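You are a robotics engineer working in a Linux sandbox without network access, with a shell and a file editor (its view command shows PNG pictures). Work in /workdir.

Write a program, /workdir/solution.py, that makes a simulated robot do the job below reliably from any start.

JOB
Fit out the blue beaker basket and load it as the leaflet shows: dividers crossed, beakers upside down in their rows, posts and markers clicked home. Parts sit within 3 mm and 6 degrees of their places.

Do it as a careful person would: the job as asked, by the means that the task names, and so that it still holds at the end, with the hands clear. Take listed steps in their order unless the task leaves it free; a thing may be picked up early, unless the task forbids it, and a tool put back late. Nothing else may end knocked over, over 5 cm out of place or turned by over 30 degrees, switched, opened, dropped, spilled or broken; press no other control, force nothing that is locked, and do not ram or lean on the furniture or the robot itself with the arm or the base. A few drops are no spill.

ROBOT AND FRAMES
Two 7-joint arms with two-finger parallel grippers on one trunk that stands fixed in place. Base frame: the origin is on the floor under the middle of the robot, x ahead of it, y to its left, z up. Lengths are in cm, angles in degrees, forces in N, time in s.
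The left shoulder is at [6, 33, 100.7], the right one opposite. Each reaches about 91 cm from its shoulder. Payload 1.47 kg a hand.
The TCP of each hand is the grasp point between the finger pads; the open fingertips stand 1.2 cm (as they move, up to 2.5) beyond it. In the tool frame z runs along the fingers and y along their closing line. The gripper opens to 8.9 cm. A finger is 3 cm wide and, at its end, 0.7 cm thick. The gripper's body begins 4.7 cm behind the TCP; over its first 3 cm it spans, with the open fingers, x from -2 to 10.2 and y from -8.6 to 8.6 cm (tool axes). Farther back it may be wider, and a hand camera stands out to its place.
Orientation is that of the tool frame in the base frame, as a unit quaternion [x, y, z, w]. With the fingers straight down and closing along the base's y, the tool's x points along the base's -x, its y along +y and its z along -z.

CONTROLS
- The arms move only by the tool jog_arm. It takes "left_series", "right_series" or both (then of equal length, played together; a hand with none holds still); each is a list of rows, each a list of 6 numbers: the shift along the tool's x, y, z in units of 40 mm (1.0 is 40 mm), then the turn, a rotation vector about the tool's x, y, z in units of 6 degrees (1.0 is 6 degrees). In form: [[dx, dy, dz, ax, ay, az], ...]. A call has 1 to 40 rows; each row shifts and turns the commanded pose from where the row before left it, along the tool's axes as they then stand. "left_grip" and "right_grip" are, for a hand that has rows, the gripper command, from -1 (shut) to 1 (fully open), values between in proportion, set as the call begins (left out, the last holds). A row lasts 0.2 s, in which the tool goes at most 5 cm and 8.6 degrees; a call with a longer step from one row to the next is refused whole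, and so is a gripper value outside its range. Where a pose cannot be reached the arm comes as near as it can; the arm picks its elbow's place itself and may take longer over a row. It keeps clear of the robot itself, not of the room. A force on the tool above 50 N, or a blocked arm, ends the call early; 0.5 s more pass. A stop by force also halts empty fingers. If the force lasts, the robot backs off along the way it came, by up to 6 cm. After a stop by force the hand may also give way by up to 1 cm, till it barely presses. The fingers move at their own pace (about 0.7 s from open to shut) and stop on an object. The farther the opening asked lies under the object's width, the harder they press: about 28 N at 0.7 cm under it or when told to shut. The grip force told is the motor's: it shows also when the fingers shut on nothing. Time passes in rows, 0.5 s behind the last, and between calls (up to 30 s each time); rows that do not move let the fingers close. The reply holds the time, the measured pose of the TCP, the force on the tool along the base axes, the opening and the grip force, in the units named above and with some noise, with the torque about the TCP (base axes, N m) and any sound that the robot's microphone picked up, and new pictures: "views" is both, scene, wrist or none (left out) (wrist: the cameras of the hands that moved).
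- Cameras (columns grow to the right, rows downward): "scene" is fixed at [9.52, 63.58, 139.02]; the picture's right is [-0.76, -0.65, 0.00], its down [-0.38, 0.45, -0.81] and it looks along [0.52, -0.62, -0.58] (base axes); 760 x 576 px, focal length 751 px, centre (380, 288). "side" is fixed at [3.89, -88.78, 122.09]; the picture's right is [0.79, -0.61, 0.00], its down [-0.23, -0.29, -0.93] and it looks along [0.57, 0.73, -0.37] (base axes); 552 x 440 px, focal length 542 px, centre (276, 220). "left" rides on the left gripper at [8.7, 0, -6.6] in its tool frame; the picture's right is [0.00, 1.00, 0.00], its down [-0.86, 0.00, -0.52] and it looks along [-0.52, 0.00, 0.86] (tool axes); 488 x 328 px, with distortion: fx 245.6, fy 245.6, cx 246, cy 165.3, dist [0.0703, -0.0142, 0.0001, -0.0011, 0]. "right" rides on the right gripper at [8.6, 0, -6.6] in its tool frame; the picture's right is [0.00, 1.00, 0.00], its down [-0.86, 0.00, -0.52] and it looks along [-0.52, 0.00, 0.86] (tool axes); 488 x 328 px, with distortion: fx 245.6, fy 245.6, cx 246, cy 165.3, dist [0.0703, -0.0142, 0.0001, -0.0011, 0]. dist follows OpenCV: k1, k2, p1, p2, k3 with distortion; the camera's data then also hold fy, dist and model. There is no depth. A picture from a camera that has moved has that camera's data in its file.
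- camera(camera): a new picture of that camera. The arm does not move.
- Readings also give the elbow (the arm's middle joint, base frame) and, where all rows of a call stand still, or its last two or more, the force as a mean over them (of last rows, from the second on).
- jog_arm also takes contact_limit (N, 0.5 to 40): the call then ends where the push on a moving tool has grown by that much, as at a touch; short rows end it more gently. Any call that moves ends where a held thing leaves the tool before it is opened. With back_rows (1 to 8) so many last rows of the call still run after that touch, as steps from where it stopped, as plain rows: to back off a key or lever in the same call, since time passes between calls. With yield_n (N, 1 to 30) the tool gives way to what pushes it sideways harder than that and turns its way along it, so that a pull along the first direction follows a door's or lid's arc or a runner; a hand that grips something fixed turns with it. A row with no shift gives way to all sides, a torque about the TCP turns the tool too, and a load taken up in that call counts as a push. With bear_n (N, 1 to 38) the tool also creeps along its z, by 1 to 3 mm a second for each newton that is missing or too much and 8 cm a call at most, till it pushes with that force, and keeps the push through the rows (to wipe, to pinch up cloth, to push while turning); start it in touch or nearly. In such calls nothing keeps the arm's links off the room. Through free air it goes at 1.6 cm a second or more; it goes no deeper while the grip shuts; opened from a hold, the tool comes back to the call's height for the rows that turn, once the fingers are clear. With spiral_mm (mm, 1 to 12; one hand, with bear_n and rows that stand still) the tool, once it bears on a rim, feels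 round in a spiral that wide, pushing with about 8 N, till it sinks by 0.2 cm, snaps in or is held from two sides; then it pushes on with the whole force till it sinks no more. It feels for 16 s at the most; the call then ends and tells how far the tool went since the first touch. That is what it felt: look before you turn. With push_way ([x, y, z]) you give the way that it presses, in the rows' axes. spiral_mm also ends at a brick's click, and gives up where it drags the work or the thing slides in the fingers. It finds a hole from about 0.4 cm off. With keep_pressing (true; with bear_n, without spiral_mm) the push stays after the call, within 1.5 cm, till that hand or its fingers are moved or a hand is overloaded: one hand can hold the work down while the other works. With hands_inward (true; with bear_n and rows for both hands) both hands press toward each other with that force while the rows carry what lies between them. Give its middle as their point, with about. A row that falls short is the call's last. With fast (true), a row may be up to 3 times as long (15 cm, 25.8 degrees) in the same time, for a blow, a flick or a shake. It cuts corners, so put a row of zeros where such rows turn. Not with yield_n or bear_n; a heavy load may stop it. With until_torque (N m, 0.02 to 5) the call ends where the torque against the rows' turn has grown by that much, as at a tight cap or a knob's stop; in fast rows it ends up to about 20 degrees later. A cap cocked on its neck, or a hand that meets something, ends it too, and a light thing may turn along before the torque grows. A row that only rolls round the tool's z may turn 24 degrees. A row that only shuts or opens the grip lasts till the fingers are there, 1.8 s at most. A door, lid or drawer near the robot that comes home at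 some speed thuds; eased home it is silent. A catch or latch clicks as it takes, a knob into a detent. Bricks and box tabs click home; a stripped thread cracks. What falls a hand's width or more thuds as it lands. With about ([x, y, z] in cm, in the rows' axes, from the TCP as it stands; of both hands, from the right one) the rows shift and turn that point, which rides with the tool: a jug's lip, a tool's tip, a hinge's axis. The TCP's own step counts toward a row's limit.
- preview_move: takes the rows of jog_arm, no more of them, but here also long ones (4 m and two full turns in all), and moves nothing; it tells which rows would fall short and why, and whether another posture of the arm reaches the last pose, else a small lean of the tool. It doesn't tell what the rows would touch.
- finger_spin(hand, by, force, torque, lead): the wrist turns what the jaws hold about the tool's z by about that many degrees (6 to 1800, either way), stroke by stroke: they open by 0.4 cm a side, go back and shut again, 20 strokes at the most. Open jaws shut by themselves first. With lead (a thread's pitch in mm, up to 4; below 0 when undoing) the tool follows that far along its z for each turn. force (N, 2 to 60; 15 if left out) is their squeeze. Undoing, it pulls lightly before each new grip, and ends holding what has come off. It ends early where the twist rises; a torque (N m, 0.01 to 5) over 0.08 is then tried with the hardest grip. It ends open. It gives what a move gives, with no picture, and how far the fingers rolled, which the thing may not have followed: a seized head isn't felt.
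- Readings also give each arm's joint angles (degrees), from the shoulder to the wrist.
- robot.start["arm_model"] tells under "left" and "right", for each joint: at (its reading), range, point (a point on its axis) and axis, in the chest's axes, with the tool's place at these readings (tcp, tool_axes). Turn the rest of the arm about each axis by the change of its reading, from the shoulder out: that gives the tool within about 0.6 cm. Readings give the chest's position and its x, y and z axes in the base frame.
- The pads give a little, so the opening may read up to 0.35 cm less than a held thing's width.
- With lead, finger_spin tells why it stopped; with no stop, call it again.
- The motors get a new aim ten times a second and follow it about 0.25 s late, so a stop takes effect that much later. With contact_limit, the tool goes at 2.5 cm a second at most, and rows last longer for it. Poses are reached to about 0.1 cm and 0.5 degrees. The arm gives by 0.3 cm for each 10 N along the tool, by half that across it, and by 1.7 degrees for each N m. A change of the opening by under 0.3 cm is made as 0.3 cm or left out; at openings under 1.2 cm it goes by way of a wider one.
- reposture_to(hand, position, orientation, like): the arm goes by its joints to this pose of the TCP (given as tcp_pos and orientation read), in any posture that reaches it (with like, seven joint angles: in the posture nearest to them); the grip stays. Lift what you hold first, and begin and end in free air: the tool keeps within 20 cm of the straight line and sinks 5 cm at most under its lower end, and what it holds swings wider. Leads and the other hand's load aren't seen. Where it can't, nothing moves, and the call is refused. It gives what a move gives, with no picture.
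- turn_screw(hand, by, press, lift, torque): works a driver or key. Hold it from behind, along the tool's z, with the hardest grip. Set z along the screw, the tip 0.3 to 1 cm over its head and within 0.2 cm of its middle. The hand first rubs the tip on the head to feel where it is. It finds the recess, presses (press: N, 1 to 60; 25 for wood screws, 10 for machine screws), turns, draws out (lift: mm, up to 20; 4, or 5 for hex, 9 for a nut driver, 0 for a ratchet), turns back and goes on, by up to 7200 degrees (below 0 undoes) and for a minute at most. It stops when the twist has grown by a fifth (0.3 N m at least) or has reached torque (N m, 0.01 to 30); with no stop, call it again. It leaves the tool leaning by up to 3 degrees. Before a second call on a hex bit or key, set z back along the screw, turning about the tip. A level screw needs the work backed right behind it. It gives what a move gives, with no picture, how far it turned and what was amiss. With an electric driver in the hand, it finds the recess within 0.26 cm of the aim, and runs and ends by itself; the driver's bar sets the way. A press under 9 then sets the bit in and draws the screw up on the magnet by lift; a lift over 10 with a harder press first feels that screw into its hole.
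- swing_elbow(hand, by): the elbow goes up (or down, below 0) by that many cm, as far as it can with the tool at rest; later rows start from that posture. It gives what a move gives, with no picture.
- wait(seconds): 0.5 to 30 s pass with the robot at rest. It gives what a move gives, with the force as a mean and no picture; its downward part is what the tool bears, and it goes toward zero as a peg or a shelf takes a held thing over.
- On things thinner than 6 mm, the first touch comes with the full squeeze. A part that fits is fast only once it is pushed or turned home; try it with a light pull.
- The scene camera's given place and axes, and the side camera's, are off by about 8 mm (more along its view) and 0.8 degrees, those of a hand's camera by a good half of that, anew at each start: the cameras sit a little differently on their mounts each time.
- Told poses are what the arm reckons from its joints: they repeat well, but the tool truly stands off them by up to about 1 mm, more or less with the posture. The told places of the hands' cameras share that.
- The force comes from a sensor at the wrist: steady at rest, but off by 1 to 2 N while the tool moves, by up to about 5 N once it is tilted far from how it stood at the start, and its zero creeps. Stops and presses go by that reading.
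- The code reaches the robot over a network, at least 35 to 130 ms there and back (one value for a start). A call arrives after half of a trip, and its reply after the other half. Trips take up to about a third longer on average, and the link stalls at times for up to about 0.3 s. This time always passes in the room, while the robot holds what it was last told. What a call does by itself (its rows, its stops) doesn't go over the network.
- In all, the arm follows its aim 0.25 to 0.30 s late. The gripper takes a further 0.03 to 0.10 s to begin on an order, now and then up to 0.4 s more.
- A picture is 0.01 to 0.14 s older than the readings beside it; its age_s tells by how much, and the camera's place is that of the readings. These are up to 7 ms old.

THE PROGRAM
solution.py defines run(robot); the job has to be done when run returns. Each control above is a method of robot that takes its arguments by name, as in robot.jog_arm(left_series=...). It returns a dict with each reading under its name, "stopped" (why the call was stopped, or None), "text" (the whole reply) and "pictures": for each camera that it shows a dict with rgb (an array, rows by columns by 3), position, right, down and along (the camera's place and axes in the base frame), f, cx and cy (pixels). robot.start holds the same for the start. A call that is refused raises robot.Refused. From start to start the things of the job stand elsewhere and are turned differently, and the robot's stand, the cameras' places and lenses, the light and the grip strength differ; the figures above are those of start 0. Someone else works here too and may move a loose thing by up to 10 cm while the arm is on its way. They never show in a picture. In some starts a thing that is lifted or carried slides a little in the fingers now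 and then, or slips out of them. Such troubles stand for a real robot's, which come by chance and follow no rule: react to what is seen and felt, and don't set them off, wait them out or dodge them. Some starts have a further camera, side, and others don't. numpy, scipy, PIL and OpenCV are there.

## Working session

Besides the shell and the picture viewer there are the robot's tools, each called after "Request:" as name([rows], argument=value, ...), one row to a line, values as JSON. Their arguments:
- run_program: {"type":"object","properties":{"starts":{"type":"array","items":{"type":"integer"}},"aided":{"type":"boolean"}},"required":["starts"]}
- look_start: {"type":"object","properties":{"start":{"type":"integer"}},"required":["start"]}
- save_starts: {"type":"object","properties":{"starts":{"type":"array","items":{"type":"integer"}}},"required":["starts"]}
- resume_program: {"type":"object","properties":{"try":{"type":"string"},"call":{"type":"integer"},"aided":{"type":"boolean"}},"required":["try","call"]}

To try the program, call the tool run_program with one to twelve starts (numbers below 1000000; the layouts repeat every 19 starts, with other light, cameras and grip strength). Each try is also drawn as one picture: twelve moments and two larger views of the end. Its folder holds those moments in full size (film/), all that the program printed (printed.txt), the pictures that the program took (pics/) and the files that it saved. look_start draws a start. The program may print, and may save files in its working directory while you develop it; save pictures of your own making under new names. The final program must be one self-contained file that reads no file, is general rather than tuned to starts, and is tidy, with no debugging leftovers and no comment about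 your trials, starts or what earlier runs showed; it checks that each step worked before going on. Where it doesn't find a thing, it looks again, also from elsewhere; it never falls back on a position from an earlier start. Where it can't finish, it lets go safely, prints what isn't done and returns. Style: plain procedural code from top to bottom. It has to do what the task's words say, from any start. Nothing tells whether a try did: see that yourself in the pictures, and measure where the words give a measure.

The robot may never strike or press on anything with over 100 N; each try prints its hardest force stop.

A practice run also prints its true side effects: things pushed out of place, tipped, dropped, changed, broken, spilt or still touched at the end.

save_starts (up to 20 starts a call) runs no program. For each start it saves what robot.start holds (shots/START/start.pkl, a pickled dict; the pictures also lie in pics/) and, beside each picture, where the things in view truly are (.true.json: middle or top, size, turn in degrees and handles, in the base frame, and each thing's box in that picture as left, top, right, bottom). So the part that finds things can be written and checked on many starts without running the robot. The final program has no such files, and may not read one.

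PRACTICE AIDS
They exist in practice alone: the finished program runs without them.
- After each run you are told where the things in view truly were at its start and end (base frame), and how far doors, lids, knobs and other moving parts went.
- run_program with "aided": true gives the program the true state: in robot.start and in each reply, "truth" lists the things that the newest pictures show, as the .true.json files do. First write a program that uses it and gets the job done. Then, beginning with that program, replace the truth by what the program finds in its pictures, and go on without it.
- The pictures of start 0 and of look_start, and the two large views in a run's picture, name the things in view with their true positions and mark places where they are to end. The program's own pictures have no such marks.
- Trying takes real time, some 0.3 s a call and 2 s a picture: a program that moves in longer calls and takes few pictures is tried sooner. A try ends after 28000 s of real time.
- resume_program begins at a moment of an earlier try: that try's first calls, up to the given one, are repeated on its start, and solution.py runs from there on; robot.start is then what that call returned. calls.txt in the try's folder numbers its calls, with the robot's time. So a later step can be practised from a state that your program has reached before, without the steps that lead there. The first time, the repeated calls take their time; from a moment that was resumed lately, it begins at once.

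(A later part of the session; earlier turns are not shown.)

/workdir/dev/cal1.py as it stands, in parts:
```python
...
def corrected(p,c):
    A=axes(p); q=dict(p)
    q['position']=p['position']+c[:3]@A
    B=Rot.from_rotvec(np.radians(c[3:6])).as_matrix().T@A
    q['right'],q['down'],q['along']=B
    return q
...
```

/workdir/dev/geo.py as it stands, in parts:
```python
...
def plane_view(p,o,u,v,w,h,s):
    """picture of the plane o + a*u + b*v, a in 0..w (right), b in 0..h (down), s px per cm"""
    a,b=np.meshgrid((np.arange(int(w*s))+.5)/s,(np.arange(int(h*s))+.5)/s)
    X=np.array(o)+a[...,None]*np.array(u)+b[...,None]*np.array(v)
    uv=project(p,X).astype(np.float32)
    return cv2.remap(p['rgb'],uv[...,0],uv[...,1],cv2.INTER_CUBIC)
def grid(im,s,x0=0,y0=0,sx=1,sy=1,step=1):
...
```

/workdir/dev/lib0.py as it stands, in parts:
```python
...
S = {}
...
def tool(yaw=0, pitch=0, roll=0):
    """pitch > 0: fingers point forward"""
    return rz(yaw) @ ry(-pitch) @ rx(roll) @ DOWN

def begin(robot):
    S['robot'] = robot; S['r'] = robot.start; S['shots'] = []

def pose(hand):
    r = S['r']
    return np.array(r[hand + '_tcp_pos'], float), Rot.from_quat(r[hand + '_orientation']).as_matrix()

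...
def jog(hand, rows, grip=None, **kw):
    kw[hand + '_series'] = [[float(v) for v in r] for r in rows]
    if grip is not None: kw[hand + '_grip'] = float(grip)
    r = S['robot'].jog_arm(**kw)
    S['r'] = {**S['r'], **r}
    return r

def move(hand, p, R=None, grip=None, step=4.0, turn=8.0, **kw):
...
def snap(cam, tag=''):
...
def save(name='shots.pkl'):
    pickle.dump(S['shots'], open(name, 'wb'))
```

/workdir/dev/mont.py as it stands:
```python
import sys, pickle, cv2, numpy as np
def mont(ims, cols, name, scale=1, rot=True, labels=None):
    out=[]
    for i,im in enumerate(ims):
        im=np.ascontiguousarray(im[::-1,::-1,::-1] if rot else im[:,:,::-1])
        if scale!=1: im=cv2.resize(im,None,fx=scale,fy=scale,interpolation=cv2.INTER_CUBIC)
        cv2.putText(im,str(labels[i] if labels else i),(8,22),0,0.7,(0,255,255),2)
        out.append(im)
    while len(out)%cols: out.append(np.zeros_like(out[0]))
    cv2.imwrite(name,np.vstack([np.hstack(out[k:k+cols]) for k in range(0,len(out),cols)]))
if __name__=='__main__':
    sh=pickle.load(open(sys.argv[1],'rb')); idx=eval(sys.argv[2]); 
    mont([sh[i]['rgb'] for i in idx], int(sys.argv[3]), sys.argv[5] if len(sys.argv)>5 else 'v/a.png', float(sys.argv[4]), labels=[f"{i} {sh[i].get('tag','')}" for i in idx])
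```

View /workdir/v/a.png

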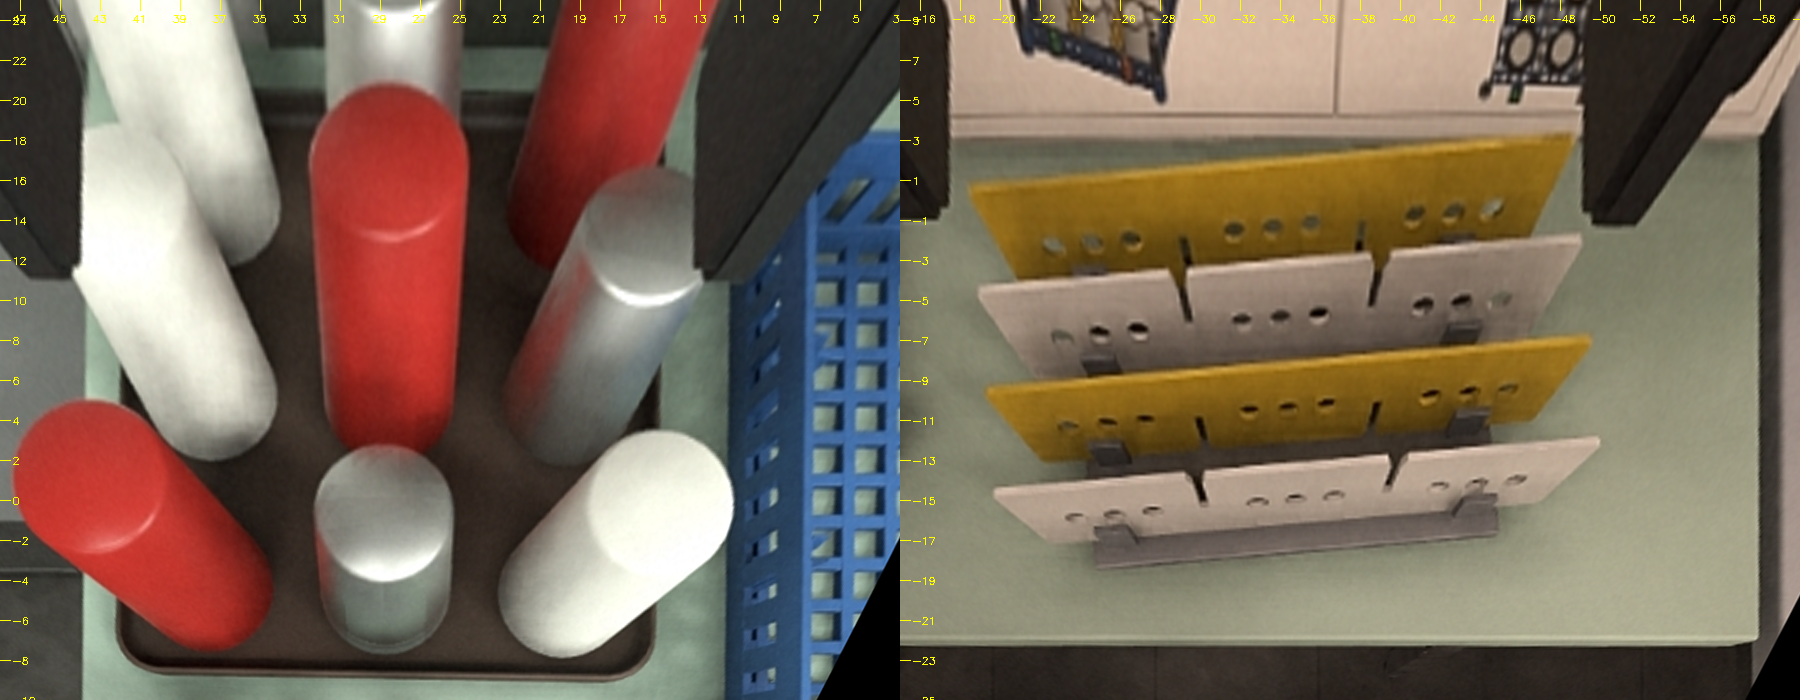

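View /workdir/v/b.png

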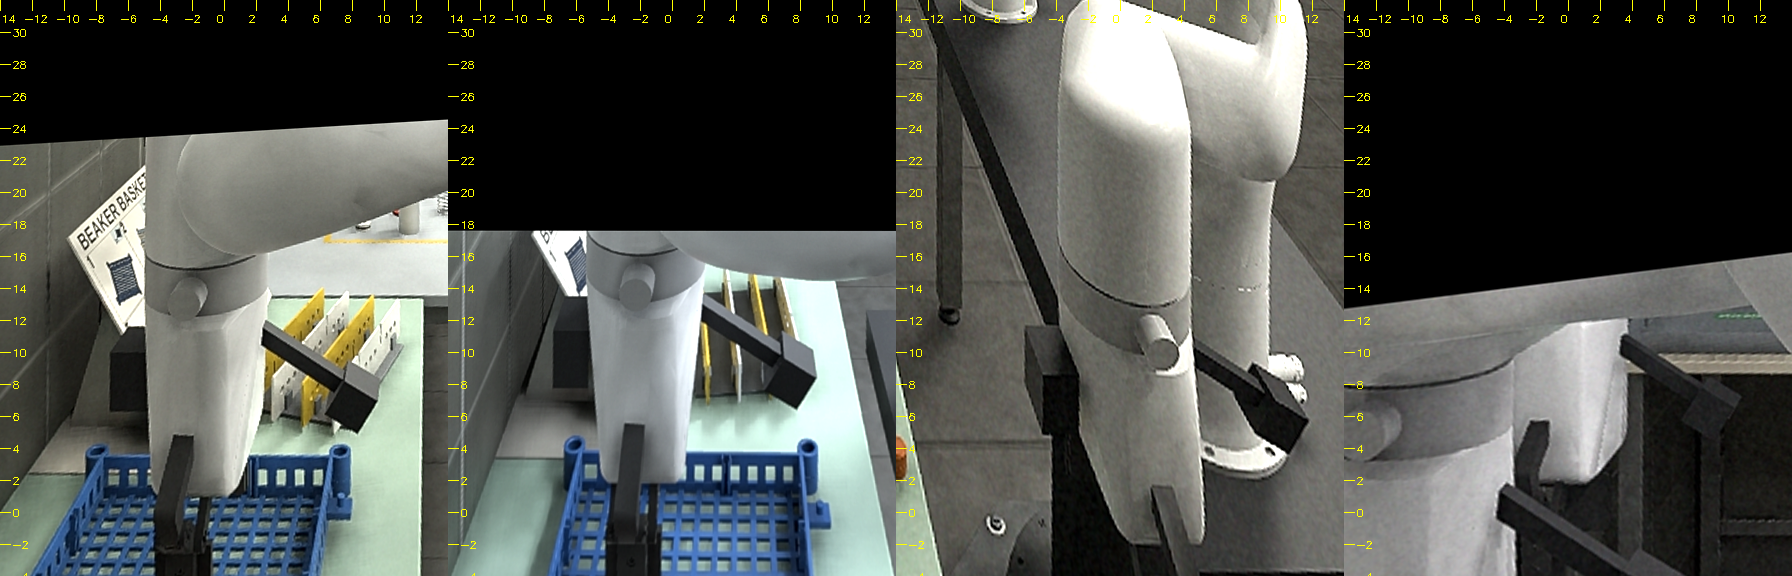

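```bash
cd /workdir; cat > dev/e2.py <<'EOF'
def quat(R): return Rot.from_matrix(R).as_quat().tolist()
def rep(hand, p, R, like):
    t=S['r']['clock']
    r = S['robot'].reposture_to(hand=hand, position=list(map(float,p)), orientation=quat(R), like=like)
    S['r'] = {**S['r'], **r}
    p1,R1=pose(hand)
    print('rep', np.round(p1-p,2), np.round(np.degrees(Rot.from_matrix(R1 @ R.T).as_rotvec()), 2), r[hand+'_joint angles'], round(r['clock']-t,1), r['stopped'])
def grip(hand, w):
    r = jog(hand, [[0]*6], w/8.9*2-1)
    print('grip', w, r[hand+'_width'], r[hand+'_grasp_force'], r[hand+'_ft_force'], r['clock'])
def extra(r): print('   ', {k:v for k,v in r.items() if not k.startswith(('left_','right_','chest','pictures','truth','text','right joints','left joints'))})
def run(robot):
    begin(robot)
    rep('left', [40,35,102], tool(40), [0,-15,0,120,0,75,-140])
    rep('right', [45.9,-39.6,98], tool(-90), [0,-15,0,120,0,75,-90])
    for k in range(3): move('right', [45.9,-39.6,98], tool(-90))
    r=jog('right',[[0]*6]*3); print(r['right_tcp_pos'], r['right_orientation'])
    r=jog('right',[[0.01,0,0,0,0,0]]); print(r['right_tcp_pos'], r['right_orientation'])
    r=jog('right',[[0.01,0,0,0,0,0]]); print(r['right_tcp_pos'], r['right_orientation'])
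    r=jog('right',[[0,0.01,0,0,0,0]]); print(r['right_tcp_pos'], r['right_orientation'])
    r=jog('right',[[0,0,0,0,0.03,0]]); print(r['right_tcp_pos'], r['right_orientation'])
    r=robot.preview_move(right_series=[[0,0,-2,0,0,0],[0,15,0,0,0,0],[0,0,0,0,0,-20]]); print(r)
    r=robot.preview_move(right_series=[[0,0,-2,0,0,0]]); print(r)
    snap('right','rack')
    move('right', [45.9,-39.6,86], tool(-85), grip=2.4/8.9*2-1); snap('right','rack')
    for k in range(2): move('right', [45.9,-39.6,80.2], tool(-85))
    grip('right',0); snap('right','held')
    move('right', [45.9,-39.6,92], tool(-85), step=2); snap('right','held')
    move('right', [66.2,-5,90], tool(-90), step=3); snap('right','held')
    move('left', [42,10,92], tool(-10,10)); snap('left','watch')
    for k in range(3): move('right', [66.2,-5,85.0], tool(-90), step=2)
    snap('right','held'); snap('left','watch')
    r=move('right', [66.2,-5,79.6], tool(-90), step=0.4, contact_limit=8); extra(r); print(r['text'])
    snap('right','in'); snap('left','watch')
    grip('right',2.0)
    move('right', [66.2,-5,92], tool(-90)); p=snap('right','in'); print(p['truth'][:5])
    move('right', [45,-35,100], tool(-90))
    # post
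    move('left', [47.5,35.2,95], tool(30), grip=3.4/8.9*2-1); snap('left','post')
    for k in range(2): move('left', [47.5,35.2,83.6], tool(30))
    snap('left','post')
    grip('left',0); snap('left','post')
    move('left', [47.5,35.2,96], tool(30), step=2); snap('left','post')
    move('left', [49,8.15,96], tool(30), step=3)
    for k in range(3): move('left', [49,8.15,88.2], tool(30), step=2)
    snap('left','post')
    move('right', [42,-8,86], tool(40,15)); snap('right','watch')
    r=move('left', [49,8.15,83], tool(30), step=0.3, contact_limit=6); extra(r); snap('right','watch')
    r=move('left', [49,8.15,83], tool(30), step=0.1, contact_limit=30); extra(r); print(r['text']); snap('right','watch')
    grip('left',3.4)
    move('left', [49,8.15,96], tool(30), step=3); p=snap('left','post'); print(p['truth'])
    # marker
    move('right', [43.5,2.5,84], tool(0,0)); snap('right','marker')
    move('right', [43.5,2.5,78], tool(0,0)); snap('right','marker')
    move('right', [42,-8,95], tool(0,0))
    # beaker
    move('left', [57.7,32.5,98], tool(45), grip=6.5/8.9*2-1); snap('left','beaker')
    for k in range(2): move('left', [57.7,32.5,83.4], tool(45))
    grip('left',0); snap('left','beaker')
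    move('left', [57.7,32.5,98], tool(45), step=2); snap('left','beaker')
    move('left', [70.25,3.1,98], tool(15), step=3); snap('left','beaker')
    for k in range(2): move('left', [70.25,3.1,85], tool(15), step=2)
    snap('left','beaker'); snap('right','watch')
    r=move('left', [70.25,3.1,82.8], tool(15), step=0.2, contact_limit=4); extra(r)
    grip('left',6.5)
    move('left', [70.25,3.1,96], tool(15), step=2); p=snap('left','beaker'); print(p['truth'])
    save()
EOF
cat dev/lib0.py dev/e2.py > solution.py
```

```text
(no output)
```

Request:
run_program(starts=[0], aided=true)

```text
start 0: the program ran to its end; ended at 92 s after 83 calls; force stops 0; side effects: none; picture: runs/004_start0/film.png
truly, at the start (base frame, cm): beaker basket middle [61.8, -5.0, 76.2], turned -90.0 degrees; yellow divider middle [57.8, -38.5, 77.3], turned -85.0 degrees; white divider middle [53.9, -38.9, 77.3], turned -85.0 degrees; yellow divider middle [49.9, -39.2, 77.3], turned -85.0 degrees; white divider middle [45.9, -39.6, 77.3], turned -85.0 degrees; red beaker middle [66.9, 24.0, 79.2], turned 90.0 degrees; red beaker middle [57.7, 32.5, 79.2], turned 90.0 degrees; red beaker middle [76.0, 15.4, 79.2], turned 90.0 degrees; white beaker middle [57.6, 15.5, 78.7], turned 90.0 degrees; white beaker middle [76.1, 32.4, 78.7], turned 90.0 degrees; white beaker middle [66.9, 32.5, 78.7], turned 90.0 degrees; steel beaker middle [76.1, 23.9, 78.2], turned 90.0 degrees; steel beaker middle [66.8, 15.5, 78.2], turned 90.0 degrees; steel beaker middle [57.7, 24.0, 78.2], turned 90.0 degrees; stacking post middle [47.5, 35.2, 79.1], turned 85.0 degrees; stacking post middle [47.1, 31.0, 79.1], turned 85.0 degrees
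truly, at the end (base frame, cm): beaker basket middle [61.9, -5.1, 76.2], turned -90.0 degrees; yellow divider middle [57.7, -38.5, 77.3], turned -85.0 degrees; white divider middle [53.8, -38.9, 77.3], turned -85.0 degrees; yellow divider middle [49.8, -39.2, 77.3], turned -85.0 degrees; white divider middle [66.3, -5.1, 77.2], turned -90.0 degrees; red beaker middle [66.9, 24.0, 79.2], turned 90.0 degrees; red beaker middle [70.4, 3.2, 79.3], turned 59.0 degrees; red beaker middle [76.0, 15.4, 79.2], turned 90.0 degrees; white beaker middle [57.6, 15.5, 78.7], turned 90.0 degrees; white beaker middle [76.1, 32.4, 78.7], turned 90.0 degrees; white beaker middle [66.9, 32.5, 78.7], turned 90.0 degrees; steel beaker middle [76.1, 23.9, 78.2], turned 90.0 degrees; steel beaker middle [66.8, 15.5, 78.2], turned 90.0 degrees; steel beaker middle [57.7, 24.0, 78.2], turned 90.0 degrees; stacking post middle [49.1, 8.1, 80.5], turned 85.0 degrees; stacking post middle [47.1, 31.0, 79.1], turned 85.0 degrees
1 (left hand)': "the force on the tool changed by as much as was asked; the commanded pose now lies on the row's line, as far along as the tool got"}
grip 6.5 6.52 0.0 [0.0, 0.3, 0.4] 90.4
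move left [70.25  3.1  96.  ] err [-0.15  0.08 -4.27] rot [ 0.06 -0.45  0.06] None F [-0.2, -0.2, 0.1] J [24.3, 66.5, 4.0, 21.8, -3.9, 91.4, -139.2]
[{'name': 'beaker basket', 'centre': [61.9, -5.1, 76.2], 'size': [28.7, 29.4, 4.5], 'yaw': -90.0, 'tilt': 0, 'foot_top_z': [74.0, 78.5]}, {'name': 'yellow divider', 'centre': [57.7, -38.5, 77.3], 'size': [24.1, 0.3, 5.4], 'yaw': -85.0, 'tilt': 0, 'foot_top_z': [74.6, 80.0]}, {'name': 'white divider', 'centre': [53.8, -38.9, 77.3], 'size': [24.1, 0.3, 5.4], 'yaw': -85.0, 'tilt': 0, 'foot_top_z': [74.6, 80.0]}, {'name': 'yellow divider', 'centre': [49.8, -39.2, 77.3], 'size': [24.1, 0.3, 5.4], 'yaw': -85.0, 'tilt': 0, 'foot_top_z': [74.6, 80.0]}, {'name': 'white divider', 'centre': [66.3, -5.1, 77.2], 'size': [24.1, 0.3, 5.4], 'yaw': -90.0, 'tilt': 0, 'foot_top_z': [74.5, 79.9]}, {'name': 'red beaker', 'centre': [66.9, 24.0, 79.2], 'size': [6.2, 5.9, 9.5], 'yaw': 90.0, 'tilt': 180, 'foot_top_z': [74.4, 83.9]}, {'name': 'red beaker', 'centre': [70.4, 3.2, 79.3], 'size': [6.2, 5.9, 9.5], 'yaw': 59.0, 'tilt': 180, 'foot_top_z': [74.5, 84.0]}, {'name': 'red beaker', 'centre': [76.0, 15.4, 79.2], 'size': [6.2, 5.9, 9.5], 'yaw': 90.0, 'tilt': 180, 'foot_top_z': [74.4, 83.9]}, {'name': 'white beaker', 'centre': [57.6, 15.5, 78.7], 'size': [6.2, 5.9, 8.5], 'yaw': 90.0, 'tilt': 180, 'foot_top_z': [74.4, 82.9]}, {'name': 'white beaker', 'centre': [76.1, 32.4, 78.7], 'size': [6.2, 5.9, 8.5], 'yaw': 90.0, 'tilt': 180, 'foot_top_z': [74.4, 82.9]}, {'name': 'white beaker', 'centre': [66.9, 32.5, 78.7], 'size': [6.2, 5.9, 8.5], 'yaw': 90.0, 'tilt': 180, 'foot_top_z': [74.4, 82.9]}, {'name': 'steel beaker', 'centre': [76.1, 23.9, 78.2], 'size': [6.2, 5.9, 7.6], 'yaw': 90.0, 'tilt': 180, 'foot_top_z': [74.4, 82.0]}, {'name': 'steel beaker', 'centre':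 [66.8, 15.5, 78.2], 'size': [6.2, 5.9, 7.6], 'yaw': 90.0, 'tilt': 180, 'foot_top_z': [74.4, 82.0]}, {'name': 'steel beaker', 'centre': [57.7, 24.0, 78.2], 'size': [6.2, 5.9, 7.6], 'yaw': 90.0, 'tilt': 180, 'foot_top_z': [74.4, 82.0]}, {'name': 'stacking post', 'centre': [49.1, 8.1, 80.5], 'size': [1.9, 1.9, 9.0], 'yaw': 85.0, 'tilt': 0, 'foot_top_z': [76.0, 85.0]}, {'name': 'stacking post', 'centre': [47.1, 31.0, 79.1], 'size': [1.9, 1.9, 9.0], 'yaw': 85.0, 'tilt': 0, 'foot_top_z': [74.6, 83.6]}]
```

```bash
cd /workdir; cut -c1-420 runs/004_start0/printed.txt | grep -v "^\[{" | grep -v "^left_\|^chest\|^right_"; python3 dev/mont.py runs/004_start0/shots.pkl "list(range(0,24))" 4 1 v/a.png
```

```text
rep [ 0.    0.02 -0.03] [-0.18 -0.19 -0.12] [10.5, -27.6, -11.6, 133.8, -5.4, 73.3, -138.4] 1.4 None
rep [ 0.03 -0.07  0.02] [-0.08  0.08  0.16] [1.2, -12.9, -9.9, 128.2, -2.5, 64.7, -97.4] 2.1 None
move right [ 45.9 -39.6  98. ] err [-0.06  0.04  0.01] rot [ 0.08 -0.08 -0.16] None F [0.3, 0.3, -0.2] J [1.3, -13.3, -9.9, 128.6, -2.5, 64.5, -97.2]
move right [ 45.9 -39.6  98. ] err [ 0.01  0.01 -0.02] rot [ 0.08 -0.08 -0.16] None F [0.1, 0.2, 0.0] J [1.3, -13.1, -9.9, 128.4, -2.5, 64.5, -97.2]
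move right [ 45.9 -39.6  98. ] err [ 0.01  0.02 -0.01] rot [ 0.08 -0.08 -0.  ] None F [0.1, 0.2, 0.0] J [1.3, -13.1, -9.9, 128.4, -2.5, 64.5, -97.2]
[45.91, -39.58, 97.99] [0.707, 0.707, 0.001, 0.0]
[45.91, -39.58, 97.99] [0.707, 0.707, 0.001, 0.0]
[45.87, -39.51, 98.0] [0.708, 0.706, 0.001, 0.0]
[46.01, -39.5, 97.99] [0.707, 0.707, 0.0, 0.0]
[46.0, -39.5, 98.0] [0.707, 0.707, 0.001, 0.0]
{'stopped': None, 'text': 'right hand would fall short: row 2, 3 (row 2: the arm is stretched; short by 35.1 cm and 0.0 degrees; no clear posture reaches the last pose from here)', 'right hand would fall short': 'row 2, 3 (row 2: the arm is stretched; short by 35.1 cm and 0.0 degrees; no clear posture reaches the last pose from here)', 'truth': [{'name': 'beaker basket', 'centre': [61.8, -5.0, 76.2], 'size': [28.7, 2
{'stopped': None, 'text': 'every row is in reach', 'every row is in reach': '', 'truth': [{'name': 'beaker basket', 'centre': [61.8, -5.0, 76.2], 'size': [28.7, 29.4, 4.5], 'yaw': -90.0, 'tilt': 0, 'foot_top_z': [74.0, 78.5]}, {'name': 'yellow divider', 'centre': [57.8, -38.5, 77.3], 'size': [24.1, 0.3, 5.4], 'yaw': -85.0, 'tilt': 0, 'foot_top_z': [74.6, 80.0]}, {'name': 'white divider', 'centre': [53.9, -38.9, 77.3]
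move right [ 45.9 -39.6  86. ] err [-0.06  0.01 -0.01] rot [ 0.15  0.17 -0.06] None F [0.2, 0.1, -0.2] J [1.8, -3.0, -11.2, 139.5, -0.7, 43.7, -103.9]
move right [ 45.9 -39.6  80.2] err [ 0.03 -0.03  0.05] rot [-0.25  0.23  0.51] None F [-0.1, 0.0, 0.0] J [1.7, 5.1, -11.0, 142.0, 1.3, 33.2, -105.7]
move right [ 45.9 -39.6  80.2] err [-0.03  0.04 -0.04] rot [ 0.18 -0.32 -0.06] None F [0.2, 0.0, -0.2] J [1.7, 4.9, -10.9, 142.5, 1.9, 32.4, -105.8]
grip 0 0.28 24.7 [0.3, -0.1, -0.2] 15.0
move right [ 45.9 -39.6  92. ] err [-0.02 -0.09  0.03] rot [ 0.18 -0.32 -0.22] None F [0.2, 0.0, -0.6] J [1.4, -9.5, -10.7, 135.2, -2.0, 53.9, -102.7]
move right [66.2 -5.  90. ] err [-0.06  0.09 -0.18] rot [-0.    0.16  0.16] None F [0.1, -0.1, -0.3] J [22.7, 43.4, 3.8, 65.7, -2.6, 71.1, -63.8]
move left [42 10 92] err [0.11 0.07 0.01] rot [ 0.04 -0.37 -0.02] None F [-0.4, -0.8, -0.2] J [31.2, -10.8, 2.8, 139.5, -5.6, 42.1, -152.1]
move right [66.2 -5.  85. ] err [0.02 0.03 0.01] rot [0.08 0.24 0.16] None F [0.2, 0.1, -0.4] J [22.4, 45.7, 3.9, 69.8, -2.9, 64.7, -63.7]
move right [66.2 -5.  85. ] err [ 0.05 -0.01  0.  ] rot [-0.32 -0.16  0.08] None F [0.2, 0.2, -0.6] J [22.7, 45.6, 3.7, 70.0, -3.3, 64.5, -63.4]
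move right [66.2 -5.  85. ] err [-0.03 -0.07  0.  ] rot [ 0.08  0.24 -0.4 ] None F [0.0, 0.3, -0.6] J [22.4, 45.5, 3.8, 70.2, -2.8, 64.6, -63.3]
move right [66.2 -5.  79.6] err [0.03 0.07 0.49] rot [ 0.16 -0.49 -0.  ] None F [-2.5, -0.8, 7.0] J [22.4, 48.6, 3.9, 73.2, -3.6, 57.8, -63.2]
    {'stopped': None, 'clock': 29.7}
clock: 29.7
right joints allow a turn about the tool's z of: [260.0, -130.0]
grip 2.0 2.0 0.0 [0.1, 0.1, 0.0] 31.3
move right [66.2 -5.  92. ] err [-0.01 -0.04 -0.6 ] rot [-0.32 -0.   -0.  ] None F [-0.1, 0.1, -0.2] J [22.2, 43.0, 4.6, 63.8, -3.5, 73.4, -63.4]
move right [ 45 -35 100] err [ 0.22 -0.06  0.09] rot [-0.08  0.08  0.16] None F [0.2, 0.0, -0.4] J [3.2, -15.9, -5.6, 127.7, -1.7, 68.3, -91.7]
move left [47.5 35.2 95. ] err [-0.03 -0.12 -0.08] rot [-0.09  0.33  0.02] None F [0.1, 0.0, 0.2] J [13.8, -9.3, -16.0, 129.6, -2.9, 59.7, -150.5]
move left [47.5 35.2 83.6] err [-0.09  0.03  0.02] rot [-0.14  0.08  0.02] None F [0.0, -0.4, 0.1] J [13.5, 1.9, -16.6, 138.8, 1.0, 39.5, -154.0]
move left [47.5 35.2 83.6] err [0.09 0.04 0.01] rot [-0.22 -0.06  0.02] None F [0.1, -0.2, 0.3] J [13.5, 2.0, -16.6, 138.6, 1.1, 39.4, -154.0]
grip 0 1.88 28.1 [0.0, -0.1, 0.4] 43.8
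move left [47.5 35.2 96. ] err [-0.06 -0.03  0.05] rot [ 0.22  0.06 -0.09] None F [0.2, -0.3, -0.3] J [13.2, -10.3, -15.4, 128.7, -3.4, 61.2, -150.3]
move left [49.    8.15 96.  ] err [ 0.07 -0.05 -0.04] rot [ 0.06 -0.22 -0.09] None F [0.1, -0.1, -0.2] J [27.6, 5.6, 2.6, 111.5, -0.5, 62.7, -119.6]
move left [49.    8.15 88.2 ] err [ 0.03  0.08 -0.08] rot [ 0.06 -0.22  0.02] None F [0.2, 0.0, 0.1] J [27.2, 10.7, 2.9, 118.7, -1.0, 50.5, -119.4]
move left [49.    8.15 88.2 ] err [-0.01 -0.07  0.03] rot [-0.17  0.19  0.02] None F [0.0, -0.1, 0.3] J [27.1, 10.8, 3.0, 118.3, -0.4, 51.0, -119.8]
move left [49.    8.15 88.2 ] err [0.03 0.11 0.01] rot [-0.17  0.19  0.02] None F [0.3, -0.1, -0.1] J [26.9, 10.7, 3.0, 118.5, -0.3, 50.9, -119.9]
move right [42 -8 86] err [-0.03  0.11  0.13] rot [0.08 0.23 0.  ] None F [0.6, 0.1, -1.0] J [95.9, -9.0, -63.0, 146.1, -14.6, 23.8, -175.1]
move left [49.    8.15 83.  ] err [0.08 0.08 2.18] rot [-0.14  0.08  0.49] stopped in row 13 (left hand): the force on the tool changed by as much as was asked; the commanded pose now lies on the row's line, as far along as the tool got F [0.0, -0.2, 0.8] J [26.8, 13.6, 3.1, 120.2, -0.7, 46.2, -119.2]
    {'stopped': "stopped in row 13 (left hand): the force on the tool changed by as much as was asked; the commanded pose now lies on the row's line, as far along as the tool got", 'clock': 59.1, 'stopped in row 13 (left hand)': "the force on the tool changed by as much as was asked; the commanded pose now lies on the row's line, as far along as the tool got"}
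move left [49.    8.15 83.  ] err [0.34 0.01 1.28] rot [ 0.34 -0.38  0.02] None F [-5.8, 5.5, 24.3] J [27.0, 15.0, 3.1, 120.0, -1.9, 44.9, -118.7]
    {'stopped': None, 'clock': 64.2, 'heard': 'snap'}
clock: 64.2
left joints allow a turn about the tool's z of: [60.0, -330.0]
heard: snap
grip 3.4 3.36 0.1 [0.0, -0.1, 0.2] 66.1
move left [49.    8.15 96.  ] err [-0.2   0.08 -1.37] rot [-0.17  0.19  0.02] None F [0.2, 0.0, -0.3] J [25.9, 5.9, 4.3, 113.3, -0.2, 61.0, -119.8]
move right [43.5  2.5 84. ] err [-0.62 -3.77  0.72] rot [ 1.84 -5.4  14.59] None F [0.4, -0.2, -0.3] J [97.1, 17.2, -56.9, 127.8, 20.7, 38.9, -168.3]
move right [43.5  2.5 78. ] err [-0.72 -3.84  6.73] rot [ 1.84 -5.29 14.59] None F [0.3, 0.0, -0.5] J [97.3, 16.9, -57.1, 128.0, 20.4, 38.8, -168.1]
move right [42 -8 95] err [0.04 0.07 0.  ] rot [ 0.23 -0.34 -0.23] None F [0.0, 0.5, 0.0] J [104.5, -13.0, -66.2, 125.2, -13.7, 60.5, -134.2]
move left [57.7 32.5 98. ] err [0.03 0.   0.01] rot [-0.17 -0.19 -0.23] None F [-0.2, -0.2, 0.2] J [8.7, 8.5, -8.7, 104.6, 1.6, 66.8, -135.8]
move left [57.7 32.5 83.4] err [0.06 0.01 0.03] rot [-0.04  0.11 -0.08] None F [0.2, -0.2, 0.3] J [7.4, 18.9, -7.2, 116.0, 3.3, 45.3, -136.9]
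move left [57.7 32.5 83.4] err [-0.06  0.01  0.  ] rot [ 0.    0.   -0.08] None F [-0.1, 0.0, 0.4] J [7.4, 18.8, -7.3, 116.3, 3.3, 45.2, -136.9]
grip 0 4.91 28.1 [0.1, 0.0, 0.4] 78.0
move left [57.7 32.5 98. ] err [ 0.09  0.04 -0.12] rot [-0.04  0.11  0.18] None F [0.3, 0.1, -0.2] J [7.0, 8.9, -7.0, 104.2, 1.2, 67.1, -135.1]
move left [70.25  3.1  98.  ] err [-1.26  2.48 -0.06] rot [ 0.39 -0.3   2.38] None F [0.1, 0.0, -0.2] J [23.2, 58.3, 1.9, 26.3, -2.1, 95.3, -138.6]
move left [70.25  3.1  85.  ] err [-0.07  0.11 -0.07] rot [-0.04  0.34  0.06] None F [0.1, -0.2, -0.4] J [23.5, 60.9, 3.4, 43.1, -2.8, 76.3, -139.1]
move left [70.25  3.1  85.  ] err [ 0.02 -0.06  0.07] rot [-0.14  0.21  0.06] None F [0.2, -0.1, -0.2] J [23.6, 61.7, 3.4, 41.5, -2.8, 77.0, -139.0]
move left [70.25  3.1  82.8 ] err [ 0.09 -0.01  0.74] rot [ 0.14 -0.21  0.06] stopped in row 11 (left hand): the force on the tool changed by as much as was asked; the commanded pose now lies on the row's line, as far along as the tool got F [0.1, 0.1, 1.1] J [23.6, 61.5, 3.3, 44.4, -3.3, 74.1, -138.8]
    {'stopped': "stopped in row 11 (left hand): the force on the tool changed by as much as was asked; the commanded pose now lies on the row's line, as far along as the tool got", 'clock': 89.4, 'stopped in row 11 (left hand)': "the force on the tool changed by as much as was asked; the commanded pose now lies on the row's line, as far along as the tool got"}
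grip 6.5 6.52 0.0 [0.0, 0.3, 0.4] 90.4
move left [70.25  3.1  96.  ] err [-0.15  0.08 -4.27] rot [ 0.06 -0.45  0.06] None F [-0.2, -0.2, 0.1] J [24.3, 66.5, 4.0, 21.8, -3.9, 91.4, -139.2]
```

View /workdir/v/a.png

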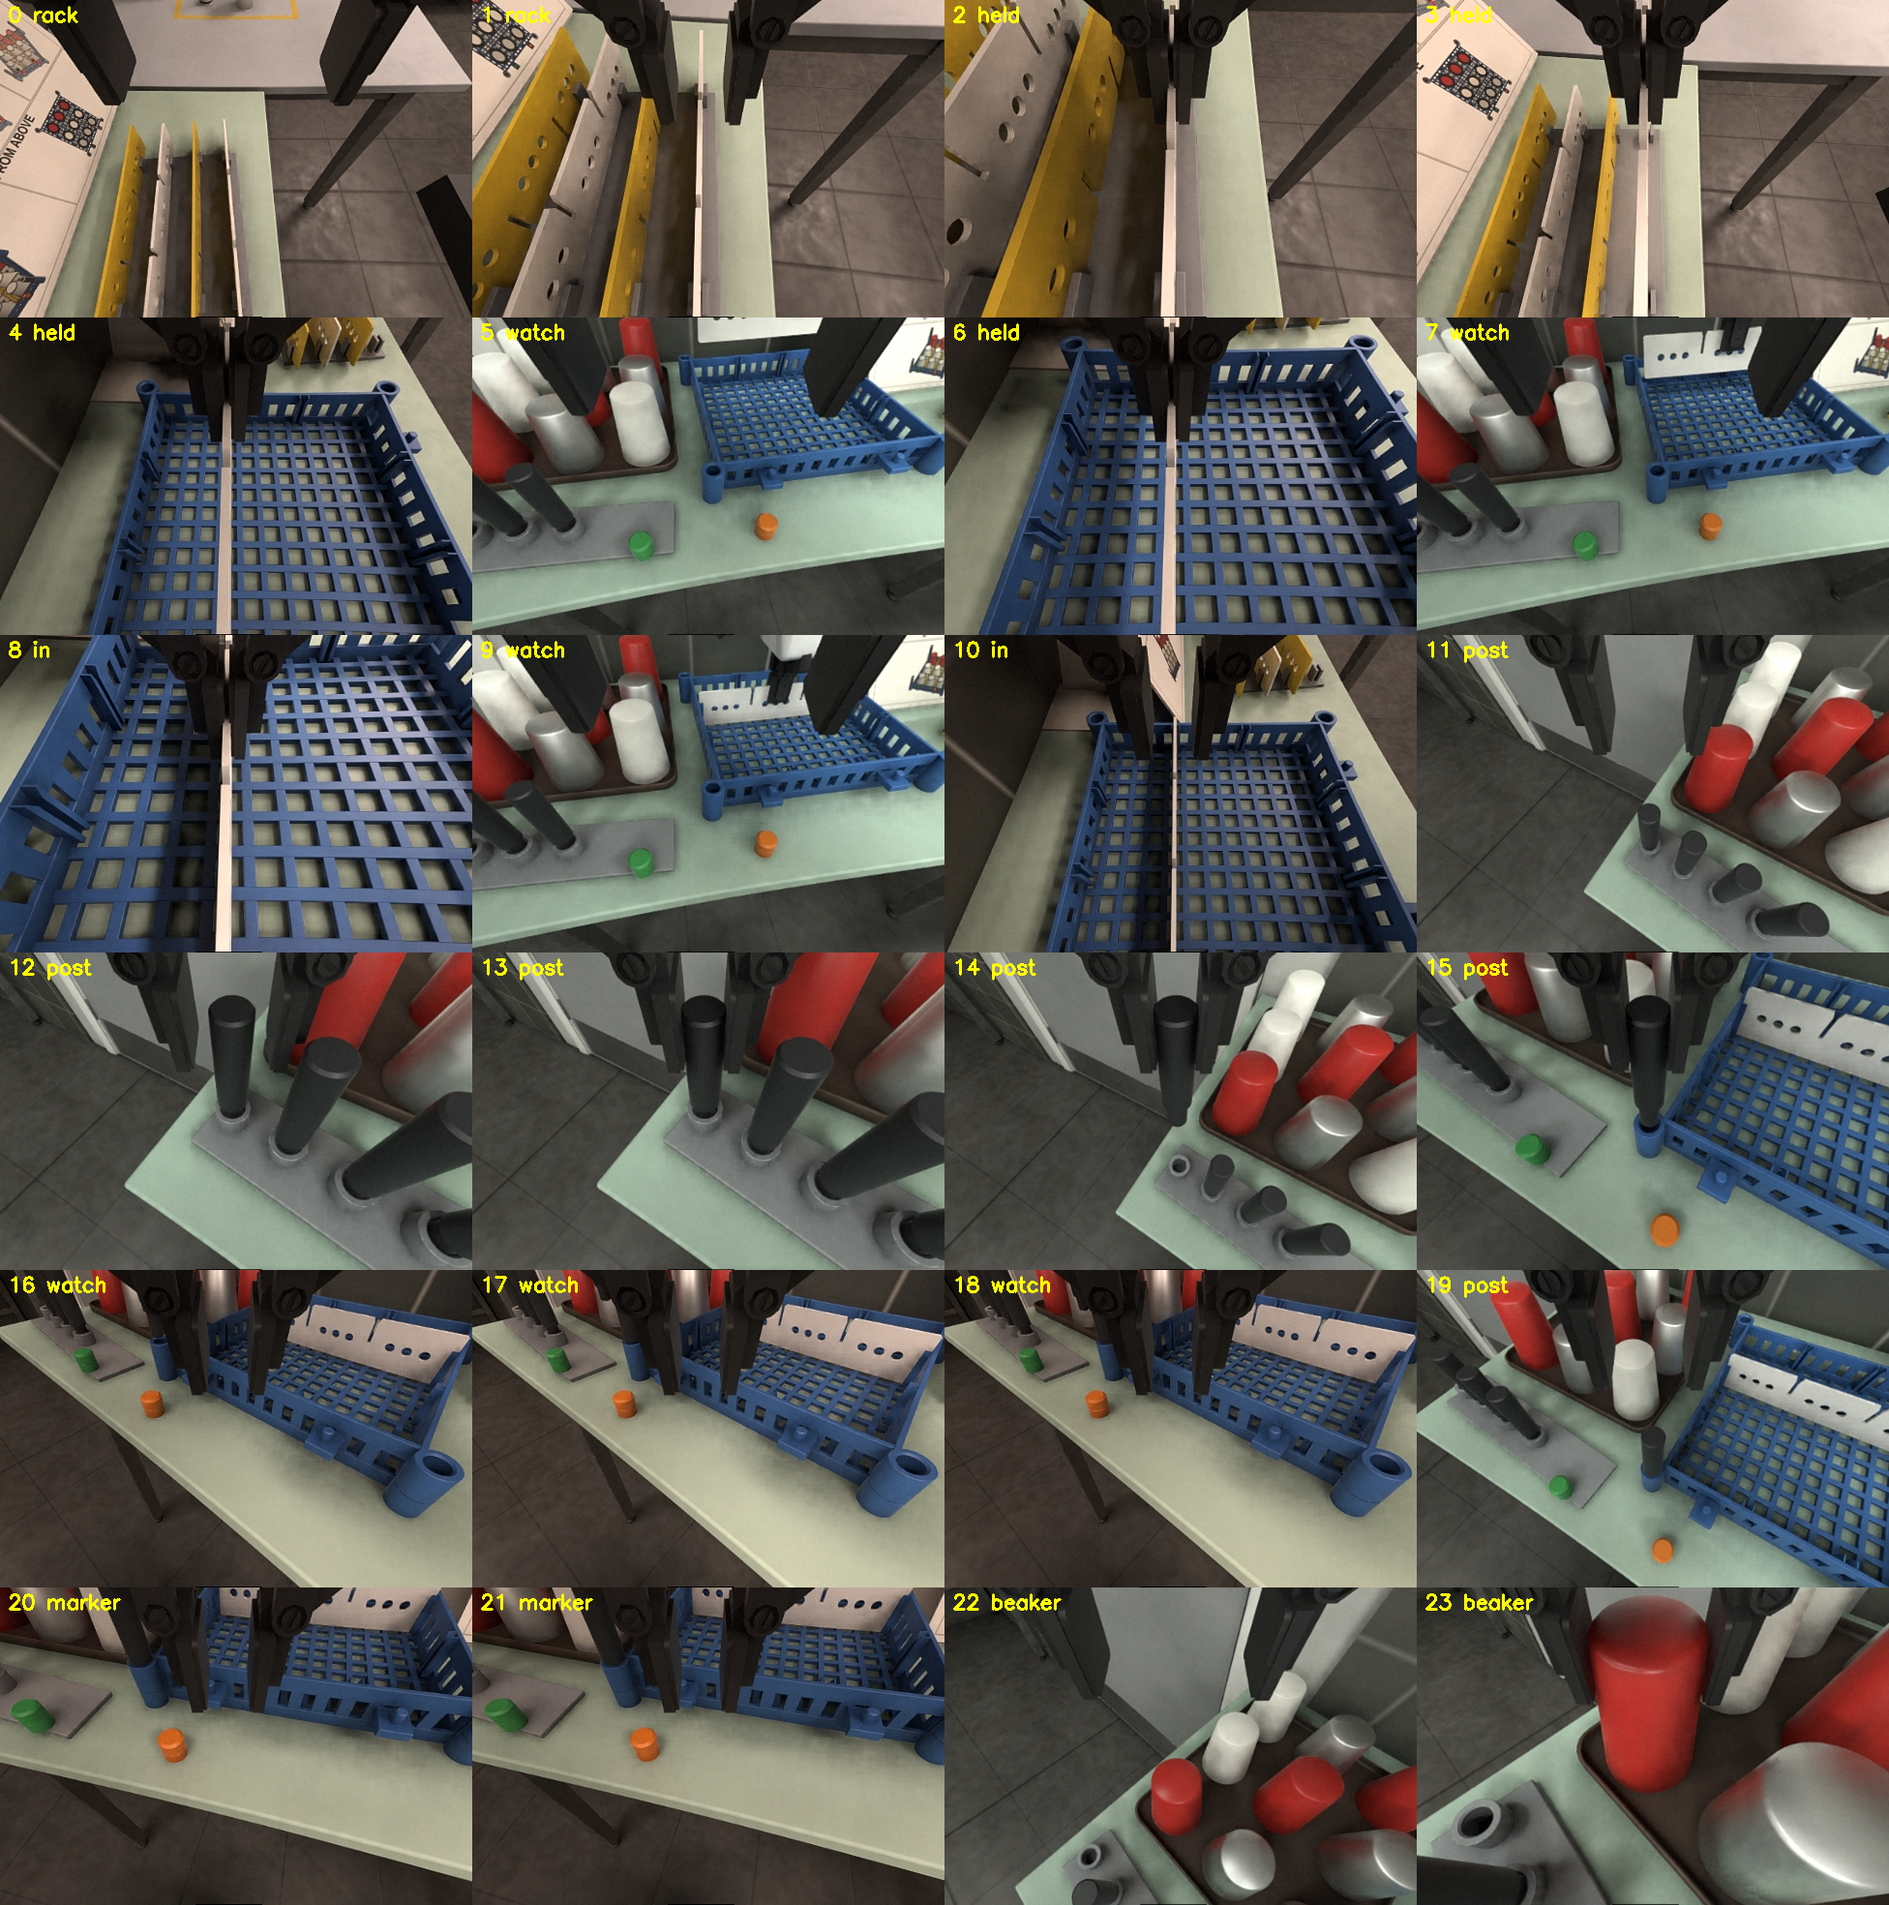

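```bash
cd /workdir; df -h . | tail -1; mkdir -p src; cat > dev/meas.py <<'EOF'
import sys; sys.path.insert(0,'dev')
from geo import *
from cal1 import corrected
sh=pickle.load(open('runs/004_start0/shots.pkl','rb'))
print([(i,p['tag'],p['cam']) for i,p in enumerate(sh)][22:])
c=np.array([-0.22,-0.07,0.05,0.24,-0.17,-0.14])
def gain(im,g=1.8): return np.clip(im.astype(float)*g,0,255).astype(np.uint8)
cams=pickle.load(open('dev/cams003.pkl','rb'))
s3=pickle.load(open('runs/003_start0/shots.pkl','rb'))
out=[]
# divider face
p=corrected(s3[7],c); u=np.array([np.cos(np.radians(-85)),np.sin(np.radians(-85)),0]); o=np.array([45.9,-39.6,74.6])-[0.15,0,0]
a=grid(gain(plane_view(p,o-u*13+[0,0,6.5],u,[0,0,-1],26,7.5,70),1.3),70,-13,6.5,1,-1)
p=corrected(sh[7],np.zeros(6))
def side(p,foot,w,h,s,g=1.8):
    d=np.array(foot)-p['position']; d[2]=0; d/=np.linalg.norm(d); u=np.array([d[1],-d[0],0])
    return grid(gain(plane_view(p,np.array(foot)-u*w/2+[0,0,h-1],u,[0,0,-1],w,h,s),g),s,-w/2,h-1,1,-1)
p=corrected(sh[16],c)
b=[side(p,[62.15-13.9,-12,74],5,7,70),side(p,[62.15-13.15,-18.15,74],5,7,70),side(corrected(sh[18],c),[43.3,3.6,74],5,7,70,1.3),side(cams[14],[-18.8,8.6,0],5,7,70,1.3), side(cams[14],[-13.9,7,0],6,7,70)]
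b=np.hstack(b)
cv2.imwrite('v/a.png',np.vstack([a,b])[...,::-1])
EOF
python3 dev/meas.py
```

```text
/dev/vda        252G  1.6G   80G   2% /
[(22, 'beaker', 'left'), (23, 'beaker', 'left'), (24, 'beaker', 'left'), (25, 'beaker', 'left'), (26, 'beaker', 'left'), (27, 'watch', 'right'), (28, 'beaker', 'left')]
```

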